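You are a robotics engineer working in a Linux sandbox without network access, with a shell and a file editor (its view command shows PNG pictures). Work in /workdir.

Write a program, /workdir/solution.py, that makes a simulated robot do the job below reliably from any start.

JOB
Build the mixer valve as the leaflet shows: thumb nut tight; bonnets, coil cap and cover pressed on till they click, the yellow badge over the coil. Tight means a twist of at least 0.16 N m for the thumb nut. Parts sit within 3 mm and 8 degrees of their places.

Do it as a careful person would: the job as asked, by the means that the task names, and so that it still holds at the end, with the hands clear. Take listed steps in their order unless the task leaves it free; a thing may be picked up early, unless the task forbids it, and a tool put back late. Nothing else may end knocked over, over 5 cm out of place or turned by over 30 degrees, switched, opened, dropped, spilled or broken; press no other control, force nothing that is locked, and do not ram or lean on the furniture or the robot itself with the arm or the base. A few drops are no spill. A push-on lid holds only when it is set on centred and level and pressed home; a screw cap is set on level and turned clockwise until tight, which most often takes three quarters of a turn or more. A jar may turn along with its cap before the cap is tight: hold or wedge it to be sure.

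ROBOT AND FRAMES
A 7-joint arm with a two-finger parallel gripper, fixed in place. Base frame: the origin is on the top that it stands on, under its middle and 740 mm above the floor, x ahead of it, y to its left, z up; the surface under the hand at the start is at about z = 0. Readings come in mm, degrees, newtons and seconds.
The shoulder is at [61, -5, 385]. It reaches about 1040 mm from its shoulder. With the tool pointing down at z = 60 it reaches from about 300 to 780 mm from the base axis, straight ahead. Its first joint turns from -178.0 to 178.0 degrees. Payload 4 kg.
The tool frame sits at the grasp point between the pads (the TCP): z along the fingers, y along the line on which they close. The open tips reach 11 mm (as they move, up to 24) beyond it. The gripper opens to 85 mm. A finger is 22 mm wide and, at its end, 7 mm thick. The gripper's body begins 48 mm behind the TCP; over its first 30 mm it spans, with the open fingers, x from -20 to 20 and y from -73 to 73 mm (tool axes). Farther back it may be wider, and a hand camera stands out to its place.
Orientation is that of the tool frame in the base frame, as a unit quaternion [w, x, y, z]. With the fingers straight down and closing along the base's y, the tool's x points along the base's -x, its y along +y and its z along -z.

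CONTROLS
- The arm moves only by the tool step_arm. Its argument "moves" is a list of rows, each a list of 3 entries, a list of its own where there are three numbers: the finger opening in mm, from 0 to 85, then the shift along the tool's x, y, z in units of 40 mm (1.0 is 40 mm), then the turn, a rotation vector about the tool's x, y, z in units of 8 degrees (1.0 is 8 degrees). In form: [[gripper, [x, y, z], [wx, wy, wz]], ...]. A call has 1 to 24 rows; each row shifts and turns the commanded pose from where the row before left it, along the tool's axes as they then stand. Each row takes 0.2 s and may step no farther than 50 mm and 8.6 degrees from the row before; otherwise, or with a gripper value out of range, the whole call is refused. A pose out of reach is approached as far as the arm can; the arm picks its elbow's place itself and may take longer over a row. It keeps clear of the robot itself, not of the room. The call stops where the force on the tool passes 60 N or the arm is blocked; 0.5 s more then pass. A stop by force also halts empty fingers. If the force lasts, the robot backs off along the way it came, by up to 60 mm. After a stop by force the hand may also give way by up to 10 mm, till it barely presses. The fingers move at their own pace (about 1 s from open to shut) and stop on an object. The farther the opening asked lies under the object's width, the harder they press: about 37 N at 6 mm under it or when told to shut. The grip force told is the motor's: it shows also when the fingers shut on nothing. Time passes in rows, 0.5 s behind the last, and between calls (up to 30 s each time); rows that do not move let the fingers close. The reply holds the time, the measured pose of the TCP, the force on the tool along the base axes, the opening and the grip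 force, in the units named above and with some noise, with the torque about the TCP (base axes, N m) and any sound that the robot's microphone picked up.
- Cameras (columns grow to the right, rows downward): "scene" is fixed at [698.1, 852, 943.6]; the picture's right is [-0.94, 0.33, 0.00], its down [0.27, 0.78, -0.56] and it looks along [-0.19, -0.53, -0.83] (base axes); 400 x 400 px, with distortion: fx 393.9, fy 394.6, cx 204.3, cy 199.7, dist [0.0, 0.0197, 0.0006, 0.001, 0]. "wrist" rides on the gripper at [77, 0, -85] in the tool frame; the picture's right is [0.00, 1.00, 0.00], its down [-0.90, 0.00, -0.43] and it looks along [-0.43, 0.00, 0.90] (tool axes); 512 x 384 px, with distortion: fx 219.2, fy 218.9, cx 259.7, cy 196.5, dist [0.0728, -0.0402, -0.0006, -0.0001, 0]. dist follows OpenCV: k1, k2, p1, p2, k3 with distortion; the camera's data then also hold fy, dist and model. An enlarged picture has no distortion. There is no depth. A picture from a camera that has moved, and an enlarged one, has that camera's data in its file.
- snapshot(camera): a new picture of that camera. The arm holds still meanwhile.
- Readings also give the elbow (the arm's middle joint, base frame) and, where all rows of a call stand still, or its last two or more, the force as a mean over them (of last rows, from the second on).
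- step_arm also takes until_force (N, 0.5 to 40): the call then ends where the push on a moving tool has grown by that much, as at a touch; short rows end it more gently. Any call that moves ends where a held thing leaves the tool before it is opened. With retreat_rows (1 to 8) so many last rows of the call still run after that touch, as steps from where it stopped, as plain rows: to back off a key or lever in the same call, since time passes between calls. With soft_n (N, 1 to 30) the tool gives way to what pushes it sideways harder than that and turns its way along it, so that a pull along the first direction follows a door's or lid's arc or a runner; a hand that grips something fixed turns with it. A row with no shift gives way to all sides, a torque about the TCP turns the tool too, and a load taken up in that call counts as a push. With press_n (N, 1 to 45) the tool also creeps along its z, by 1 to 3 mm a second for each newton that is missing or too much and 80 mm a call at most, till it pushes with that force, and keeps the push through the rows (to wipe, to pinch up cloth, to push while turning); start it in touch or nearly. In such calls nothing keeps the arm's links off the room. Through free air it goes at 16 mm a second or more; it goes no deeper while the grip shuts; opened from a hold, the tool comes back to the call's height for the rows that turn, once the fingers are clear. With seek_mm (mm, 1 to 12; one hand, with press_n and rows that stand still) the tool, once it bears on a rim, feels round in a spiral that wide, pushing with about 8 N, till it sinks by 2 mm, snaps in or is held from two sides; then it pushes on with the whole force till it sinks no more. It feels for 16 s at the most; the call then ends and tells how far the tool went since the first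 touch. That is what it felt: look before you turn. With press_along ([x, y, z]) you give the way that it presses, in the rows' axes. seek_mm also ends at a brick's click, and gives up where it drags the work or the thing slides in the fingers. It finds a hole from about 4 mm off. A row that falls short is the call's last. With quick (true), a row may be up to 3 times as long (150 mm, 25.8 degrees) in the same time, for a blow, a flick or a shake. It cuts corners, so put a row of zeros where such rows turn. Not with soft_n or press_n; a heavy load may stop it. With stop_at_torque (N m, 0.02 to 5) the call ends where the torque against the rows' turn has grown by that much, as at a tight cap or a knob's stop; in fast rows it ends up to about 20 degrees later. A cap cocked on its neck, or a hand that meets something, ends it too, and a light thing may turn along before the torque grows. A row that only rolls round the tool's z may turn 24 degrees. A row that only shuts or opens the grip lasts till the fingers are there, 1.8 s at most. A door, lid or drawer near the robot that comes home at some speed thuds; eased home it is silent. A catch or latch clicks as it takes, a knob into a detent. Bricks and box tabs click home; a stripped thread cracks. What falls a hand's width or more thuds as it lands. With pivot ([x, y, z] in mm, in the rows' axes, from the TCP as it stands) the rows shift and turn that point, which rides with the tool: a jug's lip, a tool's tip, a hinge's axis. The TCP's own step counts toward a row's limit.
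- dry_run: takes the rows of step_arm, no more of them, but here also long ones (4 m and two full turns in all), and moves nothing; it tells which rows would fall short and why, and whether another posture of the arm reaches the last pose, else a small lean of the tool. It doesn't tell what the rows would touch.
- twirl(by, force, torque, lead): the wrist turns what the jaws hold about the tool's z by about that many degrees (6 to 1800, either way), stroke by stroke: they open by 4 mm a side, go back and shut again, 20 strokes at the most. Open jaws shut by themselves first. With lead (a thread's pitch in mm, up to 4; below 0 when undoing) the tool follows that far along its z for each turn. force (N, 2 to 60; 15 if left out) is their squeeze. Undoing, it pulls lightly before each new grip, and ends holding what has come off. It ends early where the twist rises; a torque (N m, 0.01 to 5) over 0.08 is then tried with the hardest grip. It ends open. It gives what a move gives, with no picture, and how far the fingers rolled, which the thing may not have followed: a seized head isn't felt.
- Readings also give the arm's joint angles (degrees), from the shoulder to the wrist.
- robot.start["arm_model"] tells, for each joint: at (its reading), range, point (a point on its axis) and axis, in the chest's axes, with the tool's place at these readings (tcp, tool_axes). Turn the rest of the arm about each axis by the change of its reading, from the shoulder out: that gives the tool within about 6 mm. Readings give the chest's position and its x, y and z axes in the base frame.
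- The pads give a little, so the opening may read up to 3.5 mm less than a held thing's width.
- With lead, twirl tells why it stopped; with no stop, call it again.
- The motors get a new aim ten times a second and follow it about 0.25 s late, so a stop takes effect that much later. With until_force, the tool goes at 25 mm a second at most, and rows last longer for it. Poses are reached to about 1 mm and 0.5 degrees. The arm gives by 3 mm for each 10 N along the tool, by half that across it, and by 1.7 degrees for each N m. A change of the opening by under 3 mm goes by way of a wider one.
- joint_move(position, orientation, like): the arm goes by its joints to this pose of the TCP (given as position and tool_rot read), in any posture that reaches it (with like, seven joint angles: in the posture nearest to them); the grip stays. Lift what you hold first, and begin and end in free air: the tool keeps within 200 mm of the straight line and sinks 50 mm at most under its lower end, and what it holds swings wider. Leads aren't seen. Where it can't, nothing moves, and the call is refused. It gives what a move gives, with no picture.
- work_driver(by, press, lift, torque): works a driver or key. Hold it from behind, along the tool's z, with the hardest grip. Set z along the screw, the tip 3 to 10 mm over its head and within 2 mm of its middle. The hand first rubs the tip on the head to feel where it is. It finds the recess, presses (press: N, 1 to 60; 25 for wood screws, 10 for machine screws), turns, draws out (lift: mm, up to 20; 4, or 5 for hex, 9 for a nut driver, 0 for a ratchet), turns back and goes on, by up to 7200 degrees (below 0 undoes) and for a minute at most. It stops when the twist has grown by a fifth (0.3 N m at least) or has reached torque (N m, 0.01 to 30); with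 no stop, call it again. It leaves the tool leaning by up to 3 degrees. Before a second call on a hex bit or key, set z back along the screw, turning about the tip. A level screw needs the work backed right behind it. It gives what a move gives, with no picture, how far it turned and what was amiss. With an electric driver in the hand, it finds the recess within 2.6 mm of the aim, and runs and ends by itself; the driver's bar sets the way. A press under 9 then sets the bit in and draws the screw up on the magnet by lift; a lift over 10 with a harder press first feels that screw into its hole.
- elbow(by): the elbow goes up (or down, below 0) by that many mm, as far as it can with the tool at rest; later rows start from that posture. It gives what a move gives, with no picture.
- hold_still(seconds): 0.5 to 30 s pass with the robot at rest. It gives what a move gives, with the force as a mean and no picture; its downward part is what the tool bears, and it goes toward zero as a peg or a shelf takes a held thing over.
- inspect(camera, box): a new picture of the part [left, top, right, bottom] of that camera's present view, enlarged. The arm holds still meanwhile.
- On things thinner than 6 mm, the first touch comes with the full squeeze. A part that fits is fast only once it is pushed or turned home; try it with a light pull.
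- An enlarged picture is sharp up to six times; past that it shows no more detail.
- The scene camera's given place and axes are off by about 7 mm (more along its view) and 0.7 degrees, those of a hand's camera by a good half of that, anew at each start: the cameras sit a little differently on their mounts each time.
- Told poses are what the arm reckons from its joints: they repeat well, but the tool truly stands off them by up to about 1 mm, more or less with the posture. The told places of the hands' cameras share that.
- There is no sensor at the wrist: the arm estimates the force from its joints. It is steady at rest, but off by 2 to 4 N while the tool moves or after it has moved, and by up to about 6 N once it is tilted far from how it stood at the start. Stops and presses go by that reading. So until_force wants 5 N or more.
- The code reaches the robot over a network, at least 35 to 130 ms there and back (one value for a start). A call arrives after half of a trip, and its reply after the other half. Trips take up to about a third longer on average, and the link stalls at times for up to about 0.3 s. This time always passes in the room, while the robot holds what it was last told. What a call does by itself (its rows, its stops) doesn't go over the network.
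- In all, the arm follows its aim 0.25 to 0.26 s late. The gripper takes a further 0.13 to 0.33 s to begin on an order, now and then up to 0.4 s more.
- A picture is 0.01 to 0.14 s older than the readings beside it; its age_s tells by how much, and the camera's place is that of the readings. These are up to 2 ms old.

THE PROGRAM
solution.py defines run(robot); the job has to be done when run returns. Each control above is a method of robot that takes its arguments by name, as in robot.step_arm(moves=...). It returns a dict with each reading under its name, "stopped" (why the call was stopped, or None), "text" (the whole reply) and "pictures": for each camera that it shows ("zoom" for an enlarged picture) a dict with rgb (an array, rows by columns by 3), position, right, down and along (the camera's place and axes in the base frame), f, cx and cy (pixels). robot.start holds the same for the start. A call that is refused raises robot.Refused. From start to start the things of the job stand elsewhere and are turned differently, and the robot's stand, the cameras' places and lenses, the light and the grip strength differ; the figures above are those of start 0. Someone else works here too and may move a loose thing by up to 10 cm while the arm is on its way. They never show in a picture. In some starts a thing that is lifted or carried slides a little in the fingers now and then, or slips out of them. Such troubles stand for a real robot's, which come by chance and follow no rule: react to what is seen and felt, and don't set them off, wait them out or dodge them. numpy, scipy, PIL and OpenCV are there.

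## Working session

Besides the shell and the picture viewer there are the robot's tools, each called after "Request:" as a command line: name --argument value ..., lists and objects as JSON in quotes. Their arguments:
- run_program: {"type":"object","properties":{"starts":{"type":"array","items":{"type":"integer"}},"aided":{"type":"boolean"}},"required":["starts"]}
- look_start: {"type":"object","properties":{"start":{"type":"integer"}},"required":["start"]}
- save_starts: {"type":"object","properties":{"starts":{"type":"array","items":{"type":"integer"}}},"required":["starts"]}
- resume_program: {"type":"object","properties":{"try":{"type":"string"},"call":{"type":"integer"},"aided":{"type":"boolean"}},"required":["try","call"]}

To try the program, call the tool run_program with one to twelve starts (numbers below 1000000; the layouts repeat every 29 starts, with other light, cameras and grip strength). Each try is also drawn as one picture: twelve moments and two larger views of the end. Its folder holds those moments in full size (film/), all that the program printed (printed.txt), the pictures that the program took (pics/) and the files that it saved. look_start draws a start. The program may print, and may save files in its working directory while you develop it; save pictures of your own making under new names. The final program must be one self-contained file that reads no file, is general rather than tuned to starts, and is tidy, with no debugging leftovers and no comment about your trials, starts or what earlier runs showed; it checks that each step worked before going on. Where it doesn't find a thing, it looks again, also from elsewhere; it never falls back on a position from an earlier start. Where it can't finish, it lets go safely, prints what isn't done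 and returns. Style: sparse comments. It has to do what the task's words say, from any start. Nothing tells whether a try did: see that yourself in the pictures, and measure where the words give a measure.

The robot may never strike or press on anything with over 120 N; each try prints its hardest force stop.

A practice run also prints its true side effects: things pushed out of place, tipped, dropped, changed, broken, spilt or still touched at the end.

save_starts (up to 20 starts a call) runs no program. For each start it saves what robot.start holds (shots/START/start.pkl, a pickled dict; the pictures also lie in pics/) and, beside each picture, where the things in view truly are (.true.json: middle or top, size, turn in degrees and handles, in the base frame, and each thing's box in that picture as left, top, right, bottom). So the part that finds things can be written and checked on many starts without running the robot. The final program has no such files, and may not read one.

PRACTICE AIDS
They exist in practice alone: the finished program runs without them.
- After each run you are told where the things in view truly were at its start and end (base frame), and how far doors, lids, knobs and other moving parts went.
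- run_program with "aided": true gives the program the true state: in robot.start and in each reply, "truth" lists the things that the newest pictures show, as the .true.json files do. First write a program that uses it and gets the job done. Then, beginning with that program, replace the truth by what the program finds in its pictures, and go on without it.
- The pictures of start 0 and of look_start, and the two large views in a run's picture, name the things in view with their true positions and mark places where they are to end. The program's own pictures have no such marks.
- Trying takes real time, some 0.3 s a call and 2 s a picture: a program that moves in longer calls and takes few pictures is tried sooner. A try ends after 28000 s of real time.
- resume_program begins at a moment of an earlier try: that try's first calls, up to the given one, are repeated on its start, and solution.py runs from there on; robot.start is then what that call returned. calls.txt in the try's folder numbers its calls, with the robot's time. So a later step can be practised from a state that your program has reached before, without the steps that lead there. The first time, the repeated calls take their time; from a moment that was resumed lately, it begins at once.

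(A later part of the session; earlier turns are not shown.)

```bash
cd /workdir && ls && wc -l src/*.py dev/*.py && cat mk && cat src/a_core.py
```

```text
dev
mk
pics
runs
shots
solution.py
src
src_old1
start0
   349 src/a_core.py
   335 src/b_see.py
   104 src/c_hand.py
   475 src/d_job.py
    50 dev/base.py
    64 dev/dbg.py
    21 dev/e1.py
    47 dev/e2.py
    67 dev/e3.py
    59 dev/e4.py
    60 dev/e5.py
    11 dev/e6.py
    18 dev/e7.py
    42 dev/e8.py
    84 dev/fit0.py
    24 dev/inj.py
    15 dev/lay.py
    16 dev/ld.py
   111 dev/lib.py
    26 dev/m2.py
    10 dev/mont.py
    30 dev/reach.py
    19 dev/show.py
    11 dev/stats.py
    28 dev/t1.py
    18 dev/t10.py
    23 dev/t11.py
    12 dev/t2.py
    23 dev/t3.py
    20 dev/t4.py
    13 dev/t5.py
    19 dev/t6.py
    24 dev/t7.py
    27 dev/t8.py
    14 dev/t9.py
    11 dev/zz.py
  2280 total
#!/bin/bash
cd /workdir; cat src/a_core.py src/b_see.py src/c_hand.py src/d_job.py "$@" > solution.py && python -c "import ast;ast.parse(open('solution.py').read())"
"""Builds the mixer valve. Lengths are in mm, angles in degrees, places in the base frame."""
from collections import Counter
from contextlib import suppress
from dataclasses import dataclass
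from itertools import product

import cv2
import numpy as np
from scipy import ndimage
from scipy.optimize import least_squares
from scipy.spatial.transform import Rotation

UP = np.array([0.0, 0.0, 1.0])
FLAT = np.array([1.0, 1.0, 0.0])
SHOULDER = np.array([60.0, 0.0, 385.0])
WRIST_TO_TCP = 309.4
CAMERA = np.array([77.0, 0.0, -85.0])
CAMERA_AXES = np.array([[0, 1, 0], [-0.9021, 0, -0.4315], [-0.4315, 0, 0.9021]]).T

# The valve body, along its axis from the blue seat, and its heights.
BLUE, RED, POST, TUBE, MIDDLE = 0.0, -54.0, -27.0, 45.0, -1.8
DECK, SEAT_TOP, TUBE_TOP, POST_TOP = 75.3, 93.4, 102.7, 135.0


class Trouble(Exception):
    """Something went wrong that another try may mend."""


class Stuck(Exception):
    """The job cannot be finished."""


def unit(angle):
    return np.array([np.cos(np.radians(angle)), np.sin(np.radians(angle)), 0.0])


def heading(v):
    return np.degrees(np.arctan2(v[1], v[0]))


def wrap(angle, period=360):
    return (angle + period / 2) % period - period / 2


def apart(a, b):
    return np.hypot(a[0] - b[0], a[1] - b[1])


def turn(vector):
    return Rotation.from_rotvec(vector, degrees=True).as_matrix()


def turn_between(a, b):
    return Rotation.from_matrix(a.T @ b).as_rotvec(degrees=True)


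def down(yaw, lean=0.0):
    """Tool axes: the camera on the side of yaw, the fingers leaning that way by lean."""
    return np.array([unit(yaw), unit(yaw - 90), -UP]).T @ turn([0, lean, 0])


def stance(yaw, tilt):
    """A part's axes: upright at tilt 0, its top pointing to yaw at 90, upside down at 180."""
    return turn([0, 0, yaw]) @ turn([0, tilt, 0])


def tip(opening):
    """How far the fingertips reach beyond the TCP."""
    return np.sqrt(57.15 ** 2 - (opening / 2 - 5) ** 2) - 32.1


def stretch(p, axes):
    """From the shoulder to the wrist."""
    return p - WRIST_TO_TCP * axes[:, 2] - SHOULDER


class Arm:
    """Moves the tool to poses and keeps track of the commanded one (aim, aim_axes)."""

    def __init__(self, robot):
        self.robot = robot
        self.opening = 85.0
        self.heard = ""
        self.read(robot.start)
        self.adopt()

    def read(self, reply):
        w, x, y, z = reply["tool_rot"]
        self.reply = reply
        self.p = np.array(reply["position"], float)
        self.axes = Rotation.from_quat([x, y, z, w]).as_matrix()
        self.width = reply["width"]
        return self.listen(reply)

    def listen(self, reply):
        self.heard += " ".join(line for line in reply["text"].splitlines() if line.startswith("heard"))
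        return reply

    def adopt(self, share=1.0):
        if share == 1.0:
            self.aim, self.aim_axes = self.p.copy(), self.axes.copy()
        else:
            self.aim = self.aim + share * (self.p - self.aim)
            self.aim_axes = self.aim_axes @ turn(share * turn_between(self.aim_axes, self.axes))

    def still(self, count):
        return [[float(self.opening), [0, 0, 0], [0, 0, 0]]] * count

    def rows(self, poses, step, swing=8):
        rows, p, axes = [], self.aim, self.aim_axes
        for to, to_axes in poses:
            spin = turn_between(axes, to_axes)
            count = int(max(1, np.ceil(np.linalg.norm(to - p) / step), np.ceil(np.linalg.norm(spin) / swing)))
            rows += [[float(self.opening), ((to - p) @ axes @ turn(spin * k / count) / count / 40).tolist(),
                      (spin / count / 8).tolist()] for k in range(count)]
            p, axes = to, to_axes
        return rows

    def can_follow(self, poses):
        return "fall short" not in self.robot.dry_run(moves=self.rows(poses, 1000, 180))["text"]

    def send(self, rows, **options):
        for k in range(0, len(rows), 24):
            reply = self.read(self.robot.step_arm(moves=rows[k:k + 24], **options))
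            if reply["stopped"]:
                return reply["stopped"]
            if "out of reach" in reply["text"]:
                return "out of reach"
        return None

    def follow(self, poses, step=40):
        """Straight moves through free air."""
        stopped = self.send(self.rows(poses, step) + self.still(1))
        if stopped:
            self.adopt()
            raise Trouble(stopped)
        self.aim, self.aim_axes = poses[-1]
        self.adopt(0.5)
        if abs((self.reply["elbow"] - SHOULDER) @ unit(heading(stretch(self.p, self.axes)) + 90)) > 170:
            self.read(self.robot.elbow(by=200))

    def move(self, p, axes=None, step=40):
        self.follow([(p, self.aim_axes if axes is None else axes)], step)

    def feel(self, p, force=6, step=2.5):
        """A straight move that ends at a touch; tells whether it touched."""
        start = self.aim
        stopped = self.send(self.rows([(p, self.aim_axes)], step), until_force=force)
        if not stopped:
            self.aim = p
        elif "row's line" in stopped:
            way = (p - start) / np.linalg.norm(p - start)
            self.aim = start + way * ((self.p - start) @ way)
        else:
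            self.adopt()
            raise Trouble(stopped)
        return bool(stopped)

    def press(self, force, rows=2, **options):
        self.send(self.still(rows), press_n=force, press_along=(-self.aim_axes[2]).tolist(), **options)
        self.adopt()

    def grip(self, opening):
        self.opening = min(opening, 85.0)
        self.send(self.still(2))

    def twirl(self, by):
        reply = self.read(self.robot.twirl(by=by, force=15, torque=0.24, lead=np.sign(by).item()))
        self.opening = float(max(self.width, 38))
        self.adopt()
        return reply["stopped"] or ""

    def straighten(self):
        """Takes the plain posture: elbow up, wrist untwisted."""
        outward = float(heading(self.p))
        x, y, z, w = Rotation.from_matrix(down(outward)).as_quat().tolist()
        with suppress(self.robot.Refused):
            self.read(self.robot.joint_move(position=self.p.tolist(), orientation=[w, x, y, z],
                                            like=[outward, 25, 0, 90, 0, 65, 0]))
        self.adopt()

    def unwind(self):
        for _ in range(2):
            roll = self.reply["joint angles"][6]
            if abs(roll) > 70:
                self.move(self.aim, self.aim_axes @ turn([0, 0, 0.8 * roll]))


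class View:
    """An enlarged picture of the hand camera; mount is that camera's own shift and turn."""

    def __init__(self, picture, mount):
        self.rgb = picture["rgb"]
        self.soft = cv2.GaussianBlur(self.rgb.astype(np.float32), (0, 0), 1.2)
        u, _, v = np.linalg.svd(np.array([picture["right"], picture["down"], picture["along"]]).T)
        self.told = np.array(picture["position"], float), u @ v
        self.f, self.centre = picture["f"], np.array([picture["cx"], picture["cy"]])
        self.remount(mount)

    def remount(self, mount):
        position, axes = self.told
        self.eye, self.axes = position + axes @ mount[:3], axes @ turn(mount[3:])

    def pixels(self, points):
        d = (points - self.eye) @ self.axes
        return d[..., :2] / np.maximum(d[..., 2:], 1) * self.f + self.centre

    def on_level(self, pixels, z):
        flat = (np.asarray(pixels, float) - self.centre) / self.f
        ray = np.concatenate([flat, np.ones_like(flat[..., :1])], -1) @ self.axes.T
        return self.eye + ray * (z - self.eye[2]) / ray[..., 2:]

    def inside(self, pixels, margin=3):
        return np.all((pixels > margin) & (pixels < np.array(self.rgb.shape[1::-1]) - 1 - margin), -1)

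    def sample(self, pixels, image=None):
        grid = pixels.reshape(-1, pixels.shape[-2], 2).astype(np.float32)
        out = cv2.remap(self.soft if image is None else image, grid[..., 0], grid[..., 1], cv2.INTER_LINEAR,
                        borderMode=cv2.BORDER_REPLICATE)
        return out.reshape(pixels.shape[:-1] + out.shape[2:])

    def colour(self, points):
        return np.median(self.sample(self.pixels(points)), 0)

    def edges(self, curves, reach):
        """The strongest edge within reach pixels across each point of the curves."""
        curves = [self.pixels(c) for c in curves]
        at = np.vstack(curves)
        normal = np.vstack([np.gradient(c, axis=0) for c in curves])[:, ::-1] * [1, -1]
        normal /= np.linalg.norm(normal, axis=1, keepdims=True) + 1e-9
        t = np.arange(-reach - 1, reach + 1.01, 0.5)
        profile = self.sample(at[:, None] + t[:, None] * normal[:, None])
        level = profile.mean((1, 2))[:, None]
        slope = np.linalg.norm(profile[:, 2:] - profile[:, :-2], axis=-1) / (0.05 * level + 2.5)
        t = t[1:-1]
        k = np.clip(np.argmax(slope * np.exp(-0.5 * (t / reach) ** 2), 1), 1, len(t) - 2)
        a, b, c = (slope[np.arange(len(k)), k + j] for j in (-1, 0, 1))
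        offset = t[k] + 0.5 * np.clip(0.5 * (a - c) / np.minimum(a - 2 * b + c, -1e-6), -1, 1)
        weight = np.clip(b - 0.3, 0, 1) * ((b >= a) & (b >= c) & self.inside(at))
        return at + offset[:, None] * normal, normal, weight


def ring(centre, radius, start=0, end=351, count=40):
    angle = np.radians(np.linspace(start, end, count))
    return centre + radius * np.stack([np.cos(angle), np.sin(angle), 0 * angle], -1)


def outline(foot, radius, height, eye):
    """The arcs that bound an upright cylinder as seen from eye."""
    facing = heading(eye - foot)
    half = np.degrees(np.arccos(min(1, radius / max(apart(eye, foot), 1e-6))))
    arcs = [ring(foot + height * UP, radius, facing + half, facing + 360 - half, 24)]
    return arcs + [ring(foot, radius, facing - 0.9 * half - 1, facing + 0.9 * half + 1, 20)]


def fit(view, model, guess, spread, reaches):
    """Fits model(values), a list of curves, to edges within reach; also tells the share that lies on one."""
    guess, spread = np.array(guess, float), np.array(spread, float)
    values = guess
    scale = view.f / ((np.vstack(model(guess)).mean(0) - view.eye) @ view.axes[:, 2])
    for reach in reaches:
        at, normal, weight = view.edges(model(values), max(reach * scale, 2))

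        def misses(v):
            return ((view.pixels(np.vstack(model(v))) - at) * normal).sum(1) / scale

        values = least_squares(lambda v: np.concatenate([misses(v) * weight, 0.3 * (v - guess) / spread]), values,
                               loss="soft_l1" if reach > 1.8 else "cauchy", f_scale=reach / 3.5, max_nfev=8).x
    return values, np.mean(weight * (abs(misses(values)) < max(0.45, 1.3 / scale)))


def tints(rgb):
    """Green against magenta and red against blue, whatever the brightness."""
    r, g, b = np.moveaxis(np.log(np.asarray(rgb, np.float32) + 6), -1, 0)
    return np.stack([g - (r + b) / 2, r - b], -1)


def is_red(rgb):
    return (rgb[..., 0] > 1.9 * rgb[..., 1] + 6) & (rgb[..., 0] > 1.9 * rgb[..., 2] + 6)


def is_blue(rgb):
    return (rgb[..., 2] > 1.6 * rgb[..., 0] + 6) & (rgb[..., 2] > 1.25 * rgb[..., 1] + 3)


def is_yellow(rgb):
    return (rgb[..., 1] > 1.5 * rgb[..., 2] + 4) & (rgb[..., 0] > rgb[..., 1]) & (rgb[..., 0] < 1.6 * rgb[..., 1])


def patches(view, mask, z, close=1.5):
    """The middle, length, breadth and heading of each patch of the mask, taken to lie at height z."""
    size = int(close * view.f / max(view.eye[2] - z, 1)) * 2 + 1
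    mask = cv2.morphologyEx(mask.astype(np.uint8), cv2.MORPH_CLOSE,
                            cv2.getStructuringElement(cv2.MORPH_ELLIPSE, (size, size)))
    out = []
    for contour in cv2.findContours(mask, cv2.RETR_EXTERNAL, cv2.CHAIN_APPROX_NONE)[0]:
        if len(contour) >= 6:
            (x, y), (a, b), angle = cv2.minAreaRect(view.on_level(contour[:, 0], z)[:, :2].astype(np.float32))
            out.append((np.array([x, y, z]), max(a, b), min(a, b), angle + 90 * (b > a)))
    return out


def seat_pairs(view):
    """Guesses of the body (x, y, heading) from a red and a blue patch the right way apart."""
    reds, blues = ([p for p, length, breadth, _ in patches(view, test(view.soft), SEAT_TOP - 8, 4)
                    if breadth > 20 and length < 48] for test in (is_red, is_blue))
    pairs = [(abs(apart(r, b) - abs(RED)), [b[0], b[1], heading(b - r)]) for r in reds for b in blues]
    return [body for miss, body in sorted(pairs) if miss < 8]


def body_in(view):
    """The body's place (x, y, heading, z) as this one view shows it, or None."""
    def model(values):
        blue, red, tube = (values[[0, 1, 3]] + u * unit(values[2]) for u in (BLUE, RED, TUBE))
        curves = [ring(tube + TUBE_TOP * UP, 7.1)]
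        for seat in blue, red:
            curves += outline(seat + DECK * UP, 14.47, SEAT_TOP - DECK, view.eye) + [ring(seat + SEAT_TOP * UP, 9.93)]
        return curves

    for near in seat_pairs(view):
        values, share = fit(view, model, [*near, 0], [30, 30, 20, 10], (4.5, 3, 2, 1.1, 0.7))
        if share > 0.5:
            return values
    return None


def calibrate(views, guess):
    """The body's place (x, y, heading, z) and the camera's mount, from views all round the body."""
    guess = np.concatenate([guess[:3], np.zeros(7)])
    spread = np.array([30, 30, 20, 0.7, 4, 4, 6, 0.4, 0.4, 0.4])

    def marks(values, view):
        return view.pixels(np.array([[*values[:2], values[3] + z] + u * unit(values[2])
                                     for u, z in ((RED, SEAT_TOP), (BLUE, SEAT_TOP), (TUBE, TUBE_TOP))]))

    def misses(values):
        out = [(values - guess) / spread]
        for view, at in seen:
            view.remount(values[4:])
            out.append((marks(values, view) - at).ravel() * (view.eye[2] - SEAT_TOP) / view.f / 0.25)
        return np.concatenate(out)

    seen = [(view, marks(single, view)) for view, single in zip(views, map(body_in, views)) if single is not None]
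    if len(seen) < len(views) - 2:
        raise Trouble("the valve body does not show clearly")
    values = least_squares(misses, guess, loss="soft_l1").x
    if np.median(abs(misses(values))) > 2:
        raise Trouble("the views of the valve body disagree")
    return values
```

```bash
cd /workdir && cat src/b_see.py
```

```text
@dataclass(frozen=True)
class Kind:
    """Depth is how far down to grip; edge and hole are rings on the top, under is a ring on the underside."""
    name: str
    radius: float
    height: float
    depth: float
    edge: float = 0.0
    hole: float = 0.0
    under: float = 0.0
    warmth: tuple = (-0.08, 0.3)
    length: float = 0.0


SLEEVE = Kind("sleeve", 9.5, 31, 14, 9.4, 6.6)
PISTON = Kind("piston", 6, 22, 11, 5.25, warmth=(0.24, 9))
SPRING = Kind("spring", 6, 19, 11, 5.3)
BLUE_BONNET = Kind("blue bonnet", 14.5, 26, 19, 14.1, under=10, warmth=(-9, -0.05))
RED_BONNET = Kind("red bonnet", 14.5, 26, 19, 14.1, under=10, warmth=(0.35, 9))
KEEPER = Kind("keeper strip", 13, 3, 11, length=84)
NUT = Kind("thumb nut", 13, 15, 11.5, 12.1, 3.3, under=6.5, warmth=(0.22, 9))
PLUNGER = Kind("plunger", 6, 38, 16, 5.25, warmth=(-0.08, 0.24))
COIL = Kind("coil", 18, 27, 18, 17.3, 9.7)
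CAP = Kind("coil cap", 12.5, 15, 11.5, 12.1, under=7)
COVER = Kind("cover", 29, 81, 32, length=156)
BADGE, KEEPER_TOP = 47.3, 17.0
BONNETS = BLUE_BONNET, RED_BONNET
ROUND = COIL, BLUE_BONNET, RED_BONNET, NUT, CAP, SLEEVE, PISTON, SPRING, PLUNGER


class Plan:
    """A view redrawn from straight above, true to scale at height z."""

    def __init__(self, view, z, scale=2.5):
        self.view, self.z, self.scale = view, z, scale
        rows, columns = view.rgb.shape[:2]
        corners = view.on_level([[0, 0], [columns, 0], [0, rows], [columns, rows]], z)[:, :2]
        self.corner = np.maximum(corners.min(0), corners.mean(0) - 300)
        size = (np.minimum(corners.max(0), corners.mean(0) + 300) - self.corner) * scale
        pixels = view.pixels(self.places(np.stack(np.mgrid[:int(size[0]), :int(size[1])], -1)))
        self.seen = view.inside(pixels)
        self.rgb = cv2.GaussianBlur(view.sample(pixels, view.rgb).astype(np.float32), (0, 0), 0.9)
        dx, dy = np.gradient(self.rgb, axis=(0, 1))
        grain = (dx * dx - dy * dy + 2j * dx * dy).sum(-1)
        slope = np.sqrt(abs(grain)) / (0.025 * self.rgb.mean(-1) + 1.2)
        self.grain = grain / (abs(grain) + 1e-6) * np.clip(slope - 0.3, 0, 1) * self.seen

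    def places(self, cells):
        return np.concatenate([self.corner + cells / self.scale, np.full_like(cells[..., :1], self.z, float)], -1)

    def circles(self, radius, z, least=0.5):
        """Where level circles of that radius lie at height z, and how much of each shows."""
        eye = self.view.eye
        shrink = (eye[2] - z) / (eye[2] - self.z)
        radius = radius / shrink * self.scale
        x, y = np.mgrid[-int(radius) - 3:int(radius) + 4, -int(radius) - 3:int(radius) + 4]
        band = np.exp(-0.5 * (np.hypot(x, y) - radius) ** 2)
        kernel = band * np.exp(2j * np.arctan2(y, x)) / band.sum()
        score = sum(cv2.filter2D(part(self.grain).astype(np.float32), -1, part(kernel)) for part in (np.real, np.imag))
        cells = np.argwhere((score > least) & (score == ndimage.maximum_filter(score, 9)))
        found = zip(eye + (self.places(cells) - eye) * shrink, score[tuple(cells.T)])
        return sorted(found, key=lambda circle: -circle[1])

    def along(self, points, angle):
        """How well the points lie on an edge that runs at that angle."""
        eye = self.view.eye
        level = eye + (points - eye) * (eye[2] - self.z) / (eye[2] - points[..., 2:])
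        cells = np.moveaxis((level[..., :2] - self.corner) * self.scale, -1, 0)
        grain = ndimage.map_coordinates(self.grain, cells, order=1)
        return -np.real(grain * np.exp(-2j * np.radians(angle))).mean(-1)


@dataclass(eq=False)
class Thing:
    """A part: the middle of its top, and where its long axis, its badge or its fallen top points."""
    kind: Kind
    top: np.ndarray
    yaw: float = 0.0
    score: float = 1.0
    tilt: float = 0.0

    @classmethod
    def about(cls, kind, middle, yaw, score, tilt):
        return cls(kind, middle + kind.height / 2 * stance(yaw, tilt)[:, 2], yaw, score, tilt)

    @property
    def middle(self):
        return self.top - self.kind.height / 2 * stance(self.yaw, self.tilt)[:, 2]


def unlike(rgb, tint):
    return np.linalg.norm((tints(rgb) - tint) * [1, 0.7], axis=-1)


def looks_like(kind, view, top, bench):
    face = view.colour(ring(top, 4.7 if kind is SPRING else 0.8 * kind.edge))
    core = view.colour(ring(top, 2.5))
    green, warm = tints(face) - bench
    grey, glaring = green < -0.1 and -0.08 < warm < 0.3, face.min() > 235
    solid = 0.6 < core.mean() / (face.mean() + 1) < 1.6 and abs(tints(core) - tints(face))[0] < 0.08
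    return {COIL: grey, SLEEVE: grey, SPRING: grey and not solid, CAP: grey and solid and not glaring,
            BLUE_BONNET: green < -0.15 and warm < -0.05, RED_BONNET: green < -0.33 and warm > 0.35,
            NUT: warm > 0.22 or glaring, PISTON: solid and face[0] > 1.08 * face[2] and warm > 0.24,
            PLUNGER: solid and grey and warm <= 0.24}[kind]


def round_things(plan, bench, kinds=ROUND):
    found = []
    for kind in kinds:
        holes = plan.circles(kind.hole, kind.height) if kind.hole else None
        unders = plan.circles(kind.under, kind.height, 0.65) if kind.under else []
        for top, score in plan.circles(kind.edge, kind.height, 0.68):
            if ((holes is None or any(apart(top, hole) < 1.3 for hole, _ in holes))
                    and all(apart(top, at) > 2.5 for at, _ in unders)
                    and all(apart(top, other.top) > other.kind.radius + kind.radius for other in found)
                    and looks_like(kind, plan.view, top, bench)):
                found.append(Thing(kind, top, 0.0, score))
    return found


def keepers(plan):
    outer, inner = ([p for p, _ in plan.circles(radius, KEEPER_TOP, 0.55)] for radius in (4.3, 3.6))
    return [Thing(KEEPER, (a + b) / 2, heading(b - a)) for k, a in enumerate(outer) for b in outer[:k]
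            if 47 < apart(a, b) < 57 and any(apart(c, (a + b) / 2) < 1.2 for c in inner)][:1]


def covers(plan, bench):
    view, found = plan.view, []
    for badge, _ in plan.circles(20, COVER.height, 0.6):
        if is_yellow(view.colour(ring(badge, 18))):
            scores = []
            for yaw in range(360):
                line = badge + np.linspace(-115, 20, 28)[:, None] * unit(yaw)
                side = unit(yaw + 90)
                at = view.pixels(np.vstack([line[:18] + k * 25 * side for k in (-1, 1)]))
                dark = (tints(view.sample(at))[:, 0] < bench[0] - 0.1) | ~view.inside(at)
                scores.append(2 * dark.mean() + sum(plan.along(line + k * 28.9 * side, yaw) for k in (-1, 1)))
            yaw = int(np.argmax(scores))
            found.append(Thing(COVER, badge - BADGE * unit(yaw), yaw, scores[yaw] / 4))
    return found


def things_in(view, bench):
    plan = Plan(view, 25)
    large = keepers(plan) + covers(plan, bench)
    return large + [thing for thing in round_things(plan, bench) if all(
        block_distance(thing.top[None] * FLAT, np.array([block_of(other)]))[0] > 4 for other in large)]


def silhouette(kind, tilt, scale):
    """The part from above, its top toward the first axis of the picture."""
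    pieces = [(kind.radius, 0, kind.height)]
    if kind is NUT:
        pieces = [(12.8, 6, 15), (6.5, 0, 6)]
    elif kind in BONNETS:
        pieces.append((3, 26, 31))
    size = int(30 * scale)
    x, y = np.mgrid[-size:size + 1, -size:size + 1] / scale
    sin, cos = np.sin(np.radians(tilt)), np.cos(np.radians(tilt))
    inside = np.zeros(x.shape, bool)
    for radius, low, high in pieces:
        beyond = x - np.clip(x, (low - kind.height / 2) * sin, (high - kind.height / 2) * sin)
        inside |= (abs(y) < radius) & (beyond ** 2 <= cos ** 2 * (radius ** 2 - y ** 2))
    return inside


def fallen(kind, view, near, bench):
    """The part lying on its side or upside down near the spot, in a view from straight above."""
    plan = Plan(view, kind.radius)
    foreign = (unlike(plan.rgb, bench) > 0.11) | (plan.rgb[..., 1] < 0.25 * np.median(plan.rgb[plan.seen, 1]))
    foreign = ndimage.binary_closing(foreign, iterations=4 if kind is SPRING else 1)
    evidence = (np.where(ndimage.binary_fill_holes(foreign), 1, -1) * plan.seen).astype(np.float32)
    places = plan.places(np.stack(np.indices(evidence.shape), -1))
    warm = cv2.GaussianBlur(tints(plan.rgb)[..., 1] - bench[1], (0, 0), 6)
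    low, high = (0.24, 9) if kind is COIL else kind.warmth
    allowed = (np.linalg.norm((places - near) * FLAT, axis=-1) < 25) & (low < warm) & (warm < high)
    best = None
    for tilt in (90, 157 if kind in BONNETS else 180)[:1 + bool(kind.under)]:
        inside = silhouette(kind, tilt, plan.scale)
        rim = inside & ~ndimage.binary_erosion(inside, iterations=7)
        border = ndimage.binary_dilation(inside, iterations=9) & ~ndimage.binary_dilation(inside, iterations=2)
        kernel = rim * 0.5 / rim.sum() - border * 0.5 / border.sum()
        for yaw in range(0, 1 if tilt == 180 else 360 if kind.under else 180, 4):
            score = cv2.filter2D(evidence, -1, ndimage.rotate(kernel, yaw, reshape=False, order=1)) * allowed
            if score.max() > (best[0] if best else 0.68):
                best = score.max(), places[np.unravel_index(score.argmax(), score.shape)], yaw, tilt
    if best is None:
        return None
    score, middle, yaw, tilt = best
    if tilt > 90:
        return Thing.about(kind, middle * FLAT + (kind.height / 2 + 4.5 * (kind in BONNETS)) * UP, yaw, score, 180)
    if kind is CAP:
        groove = np.mgrid[2:5.5:8j, -7:7:8j, 12:13].reshape(3, -1).T
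        yaw = max(yaw, yaw + 180, key=lambda a: plan.along(middle + groove @ stance(a, 0).T, a + 90))
    return Thing.about(kind, middle, yaw, score, 90)


def block_of(thing):
    """x, y, heading, half length, half breadth, rounding and top of an upright block."""
    kind = thing.kind
    if kind.length:
        on_rest = kind is KEEPER and 10 < thing.top[2] < 25
        return [*thing.top[:2], thing.yaw, kind.length / 2, 28 if on_rest else kind.radius, 0, thing.top[2]]
    if thing.tilt:
        return [*thing.middle[:2], thing.yaw, kind.height / 2 + 3, kind.radius, 0, 2 * thing.middle[2]]
    return [*thing.top[:2], 0, 0, 0, kind.radius, thing.top[2] + 5 * (kind in BONNETS)]


def block_distance(points, blocks):
    """For each point, the distance to the nearest block."""
    x, y, yaw, length, breadth, rounding, top = blocks.T
    local = (points[:, :1] - x + 1j * (points[:, 1:2] - y)) * np.exp(-1j * np.radians(yaw))
    a, b = abs(local.real) - length, abs(local.imag) - breadth
    beside = np.hypot(np.maximum(a, 0), np.maximum(b, 0)) + np.minimum(np.maximum(a, b), 0) - rounding
    above = points[:, 2:] - top
    return (np.hypot(np.maximum(beside, 0), np.maximum(above, 0)) + np.minimum(np.maximum(beside, above), 0)).min(1)


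def top_edges(kind, top, yaw):
    if not kind.length:
        return [ring(top, radius) for radius in (kind.edge, kind.hole) if radius]
    ahead, side = unit(yaw), unit(yaw + 90)
    if kind is KEEPER:
        length, breadth, rings = 42, 13, [(-27, 4.3), (0, 3.6), (27, 4.3)]
    else:
        length, breadth, rings = 77.3, 28.85, [(BADGE, 20)]
    t = np.linspace(-0.85, 0.85, 20)[:, None]
    return ([ring(top + u * ahead, radius, 0, 345, 24) for u, radius in rings]
            + [top + t * length * ahead + k * breadth * side for k in (-1, 1)]
            + [top + t[::2] * breadth * side + k * length * ahead for k in (-1, 1)])


def refined(thing, view):
    kind = thing.kind
    rise = 10 if kind is KEEPER else 1e-3
    values, share = fit(view, lambda v: top_edges(kind, v[:3], v[3]), [*thing.top, thing.yaw], [5, 5, rise, 5],
                        (3, 2, 1.2, 0.7) if kind.length else (1.2, 0.8, 0.6))
    return Thing(kind, values[:3], values[3], share)


def shows(thing, view, slack):
    """Whether the view shows the thing's top where it is thought to be."""
    kind = thing.kind
    marks = {COVER: [(BADGE, 20)], KEEPER: [(-27, 4.3), (27, 4.3)]}.get(kind, [(0, kind.edge)])
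    plan = Plan(view, thing.top[2])
    return all(any(apart(at, thing.top + u * unit(thing.yaw)) < slack for at, _ in plan.circles(radius, plan.z))
               for u, radius in marks)


class Bench:
    """What is known of the bench round the valve body."""
    CELL, HALF = 4, 160

    def __init__(self, origin, yaw, tint):
        self.origin, self.yaw, self.tint = origin, yaw, tint
        steps = np.moveaxis(np.mgrid[-self.HALF:self.HALF, -self.HALF:self.HALF, :1], 0, -1)[:, :, 0]
        self.cells = origin * FLAT + self.CELL * steps
        self.bare = np.zeros(steps.shape[:2], bool)
        self.pale, self.inland = self.bare.copy(), np.zeros(self.bare.shape)
        self.things, self.leaflet, self.body = [], [], []
        for u, length, breadth, rounding, top in (
                (-1.5, 100, 38, 0, 7), (-2.5, 78, 29, 0, 68), (MIDDLE, 74, 25, 0, DECK), (POST, 0, 0, 5.5, POST_TOP),
                (BLUE, 0, 0, 14.5, SEAT_TOP), (RED, 0, 0, 14.5, SEAT_TOP), (TUBE, 0, 0, 9, TUBE_TOP)):
            self.body.append([*self.on_body(u)[:2], yaw, length, breadth, rounding, top])

    def on_body(self, u, z=0.0):
        return self.origin + u * unit(self.yaw) + z * UP

    def blocks(self, without=None):
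        return np.array(self.body + self.leaflet + [block_of(thing) for thing in self.things if thing is not without])

    def is_bare(self, rgb):
        return (unlike(rgb, self.tint) < 0.085) & (rgb[..., 1] > 25)

    def note_bare(self, view):
        at = view.pixels(self.cells)
        rgb, seen = view.sample(at), view.inside(at)
        self.bare |= seen & self.is_bare(rgb)
        self.pale |= seen & (rgb.min(-1) > 70)
        self.inland = self.CELL * (ndimage.distance_transform_edt(ndimage.distance_transform_edt(~self.bare) < 10) - 10)

    def find_leaflet(self):
        """The leaflet is a tent, 420 wide, 265 high and 193 deep; it shows by its front edge."""
        evidence = np.where(self.bare, -1, self.pale).astype(np.float32)
        x, y = self.CELL * np.mgrid[-60:61, -60:61]
        best = 0.35, None
        for yaw in range(0, 360, 2):
            local = (x + 1j * y) * np.exp(-1j * np.radians(yaw))
            along, behind = abs(local.real), local.imag
            paper = (along < 210) & (behind > 0) & (behind < 24)
            border = (along < 234) & (abs(behind) < 24) & ~paper
            score = cv2.filter2D(evidence, -1, (paper * 0.5 / paper.sum() - border * 0.5 / border.sum()),
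                                 borderType=cv2.BORDER_CONSTANT)
            if score.max() > best[0]:
                best = score.max(), yaw, self.cells[np.unravel_index(score.argmax(), score.shape)]
        if best[1] is not None:
            _, yaw, edge = best
            self.leaflet = [[*(edge + (front + 193) / 2 * unit(yaw + 90))[:2], yaw, 214, (193 - front) / 2, 0,
                             min(2 * front + 24, 270)] for front in range(-4, 130, 8)]

    def leaflet_side(self):
        return (self.leaflet[0][:2] - self.origin[:2]) @ unit(self.yaw + 90)[:2] if self.leaflet else -1

    def bears(self, points, margin):
        """Whether there is bench under all these points, that far from its edge."""
        cells = np.round((points - self.origin)[:, :2] / self.CELL).astype(int) + self.HALF
        return self.inland[tuple(np.clip(cells, 0, 2 * self.HALF - 1).T)].min() > margin

    def strays(self, view):
        """Where the view shows something small on the bench that is not accounted for."""
        mask = (unlike(view.soft, self.tint) > 0.11).astype(np.uint8)
        for x, y, yaw, length, breadth, rounding, top in self.blocks():
            corners = np.array(list(product((-1, 1), (-1, 1), (0, 1)))) * [length + rounding + 3, breadth + rounding + 3, top]
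            at = view.pixels([x, y, 0] + corners @ stance(yaw, 0).T).clip(-2000, 2000)
            cv2.fillConvexPoly(mask, cv2.convexHull(at.astype(np.int32)), 0)
        return [p for p, length, breadth, _ in patches(view, mask, 8)
                if 5 < breadth < 55 and 10 < length < 100 and self.bears(p[None], 8)]

    def note_things(self, view):
        def gone(thing):
            at = view.pixels(ring(thing.top, 0.7 * thing.kind.radius))
            return view.inside(at).all() and self.is_bare(view.sample(at)).mean() > 0.7

        self.things = [thing for thing in self.things if not gone(thing)]
        fixed, seen = np.array(self.body + self.leaflet), []
        for thing in things_in(view, self.tint):
            if block_distance(np.vstack([np.linspace(thing.top, view.eye, 80), thing.top * FLAT]), fixed).min() > 1:
                thing.score -= 0.3 * apart(view.eye, thing.top) / view.eye[2]
                same = [old for old in self.things if apart(old.top, thing.top) < old.kind.radius + thing.kind.radius]
                if all(old.score < thing.score + 0.1 for old in same):
                    self.things = [old for old in self.things if old not in same] + [thing]
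                    seen.append(thing)
        return seen
```

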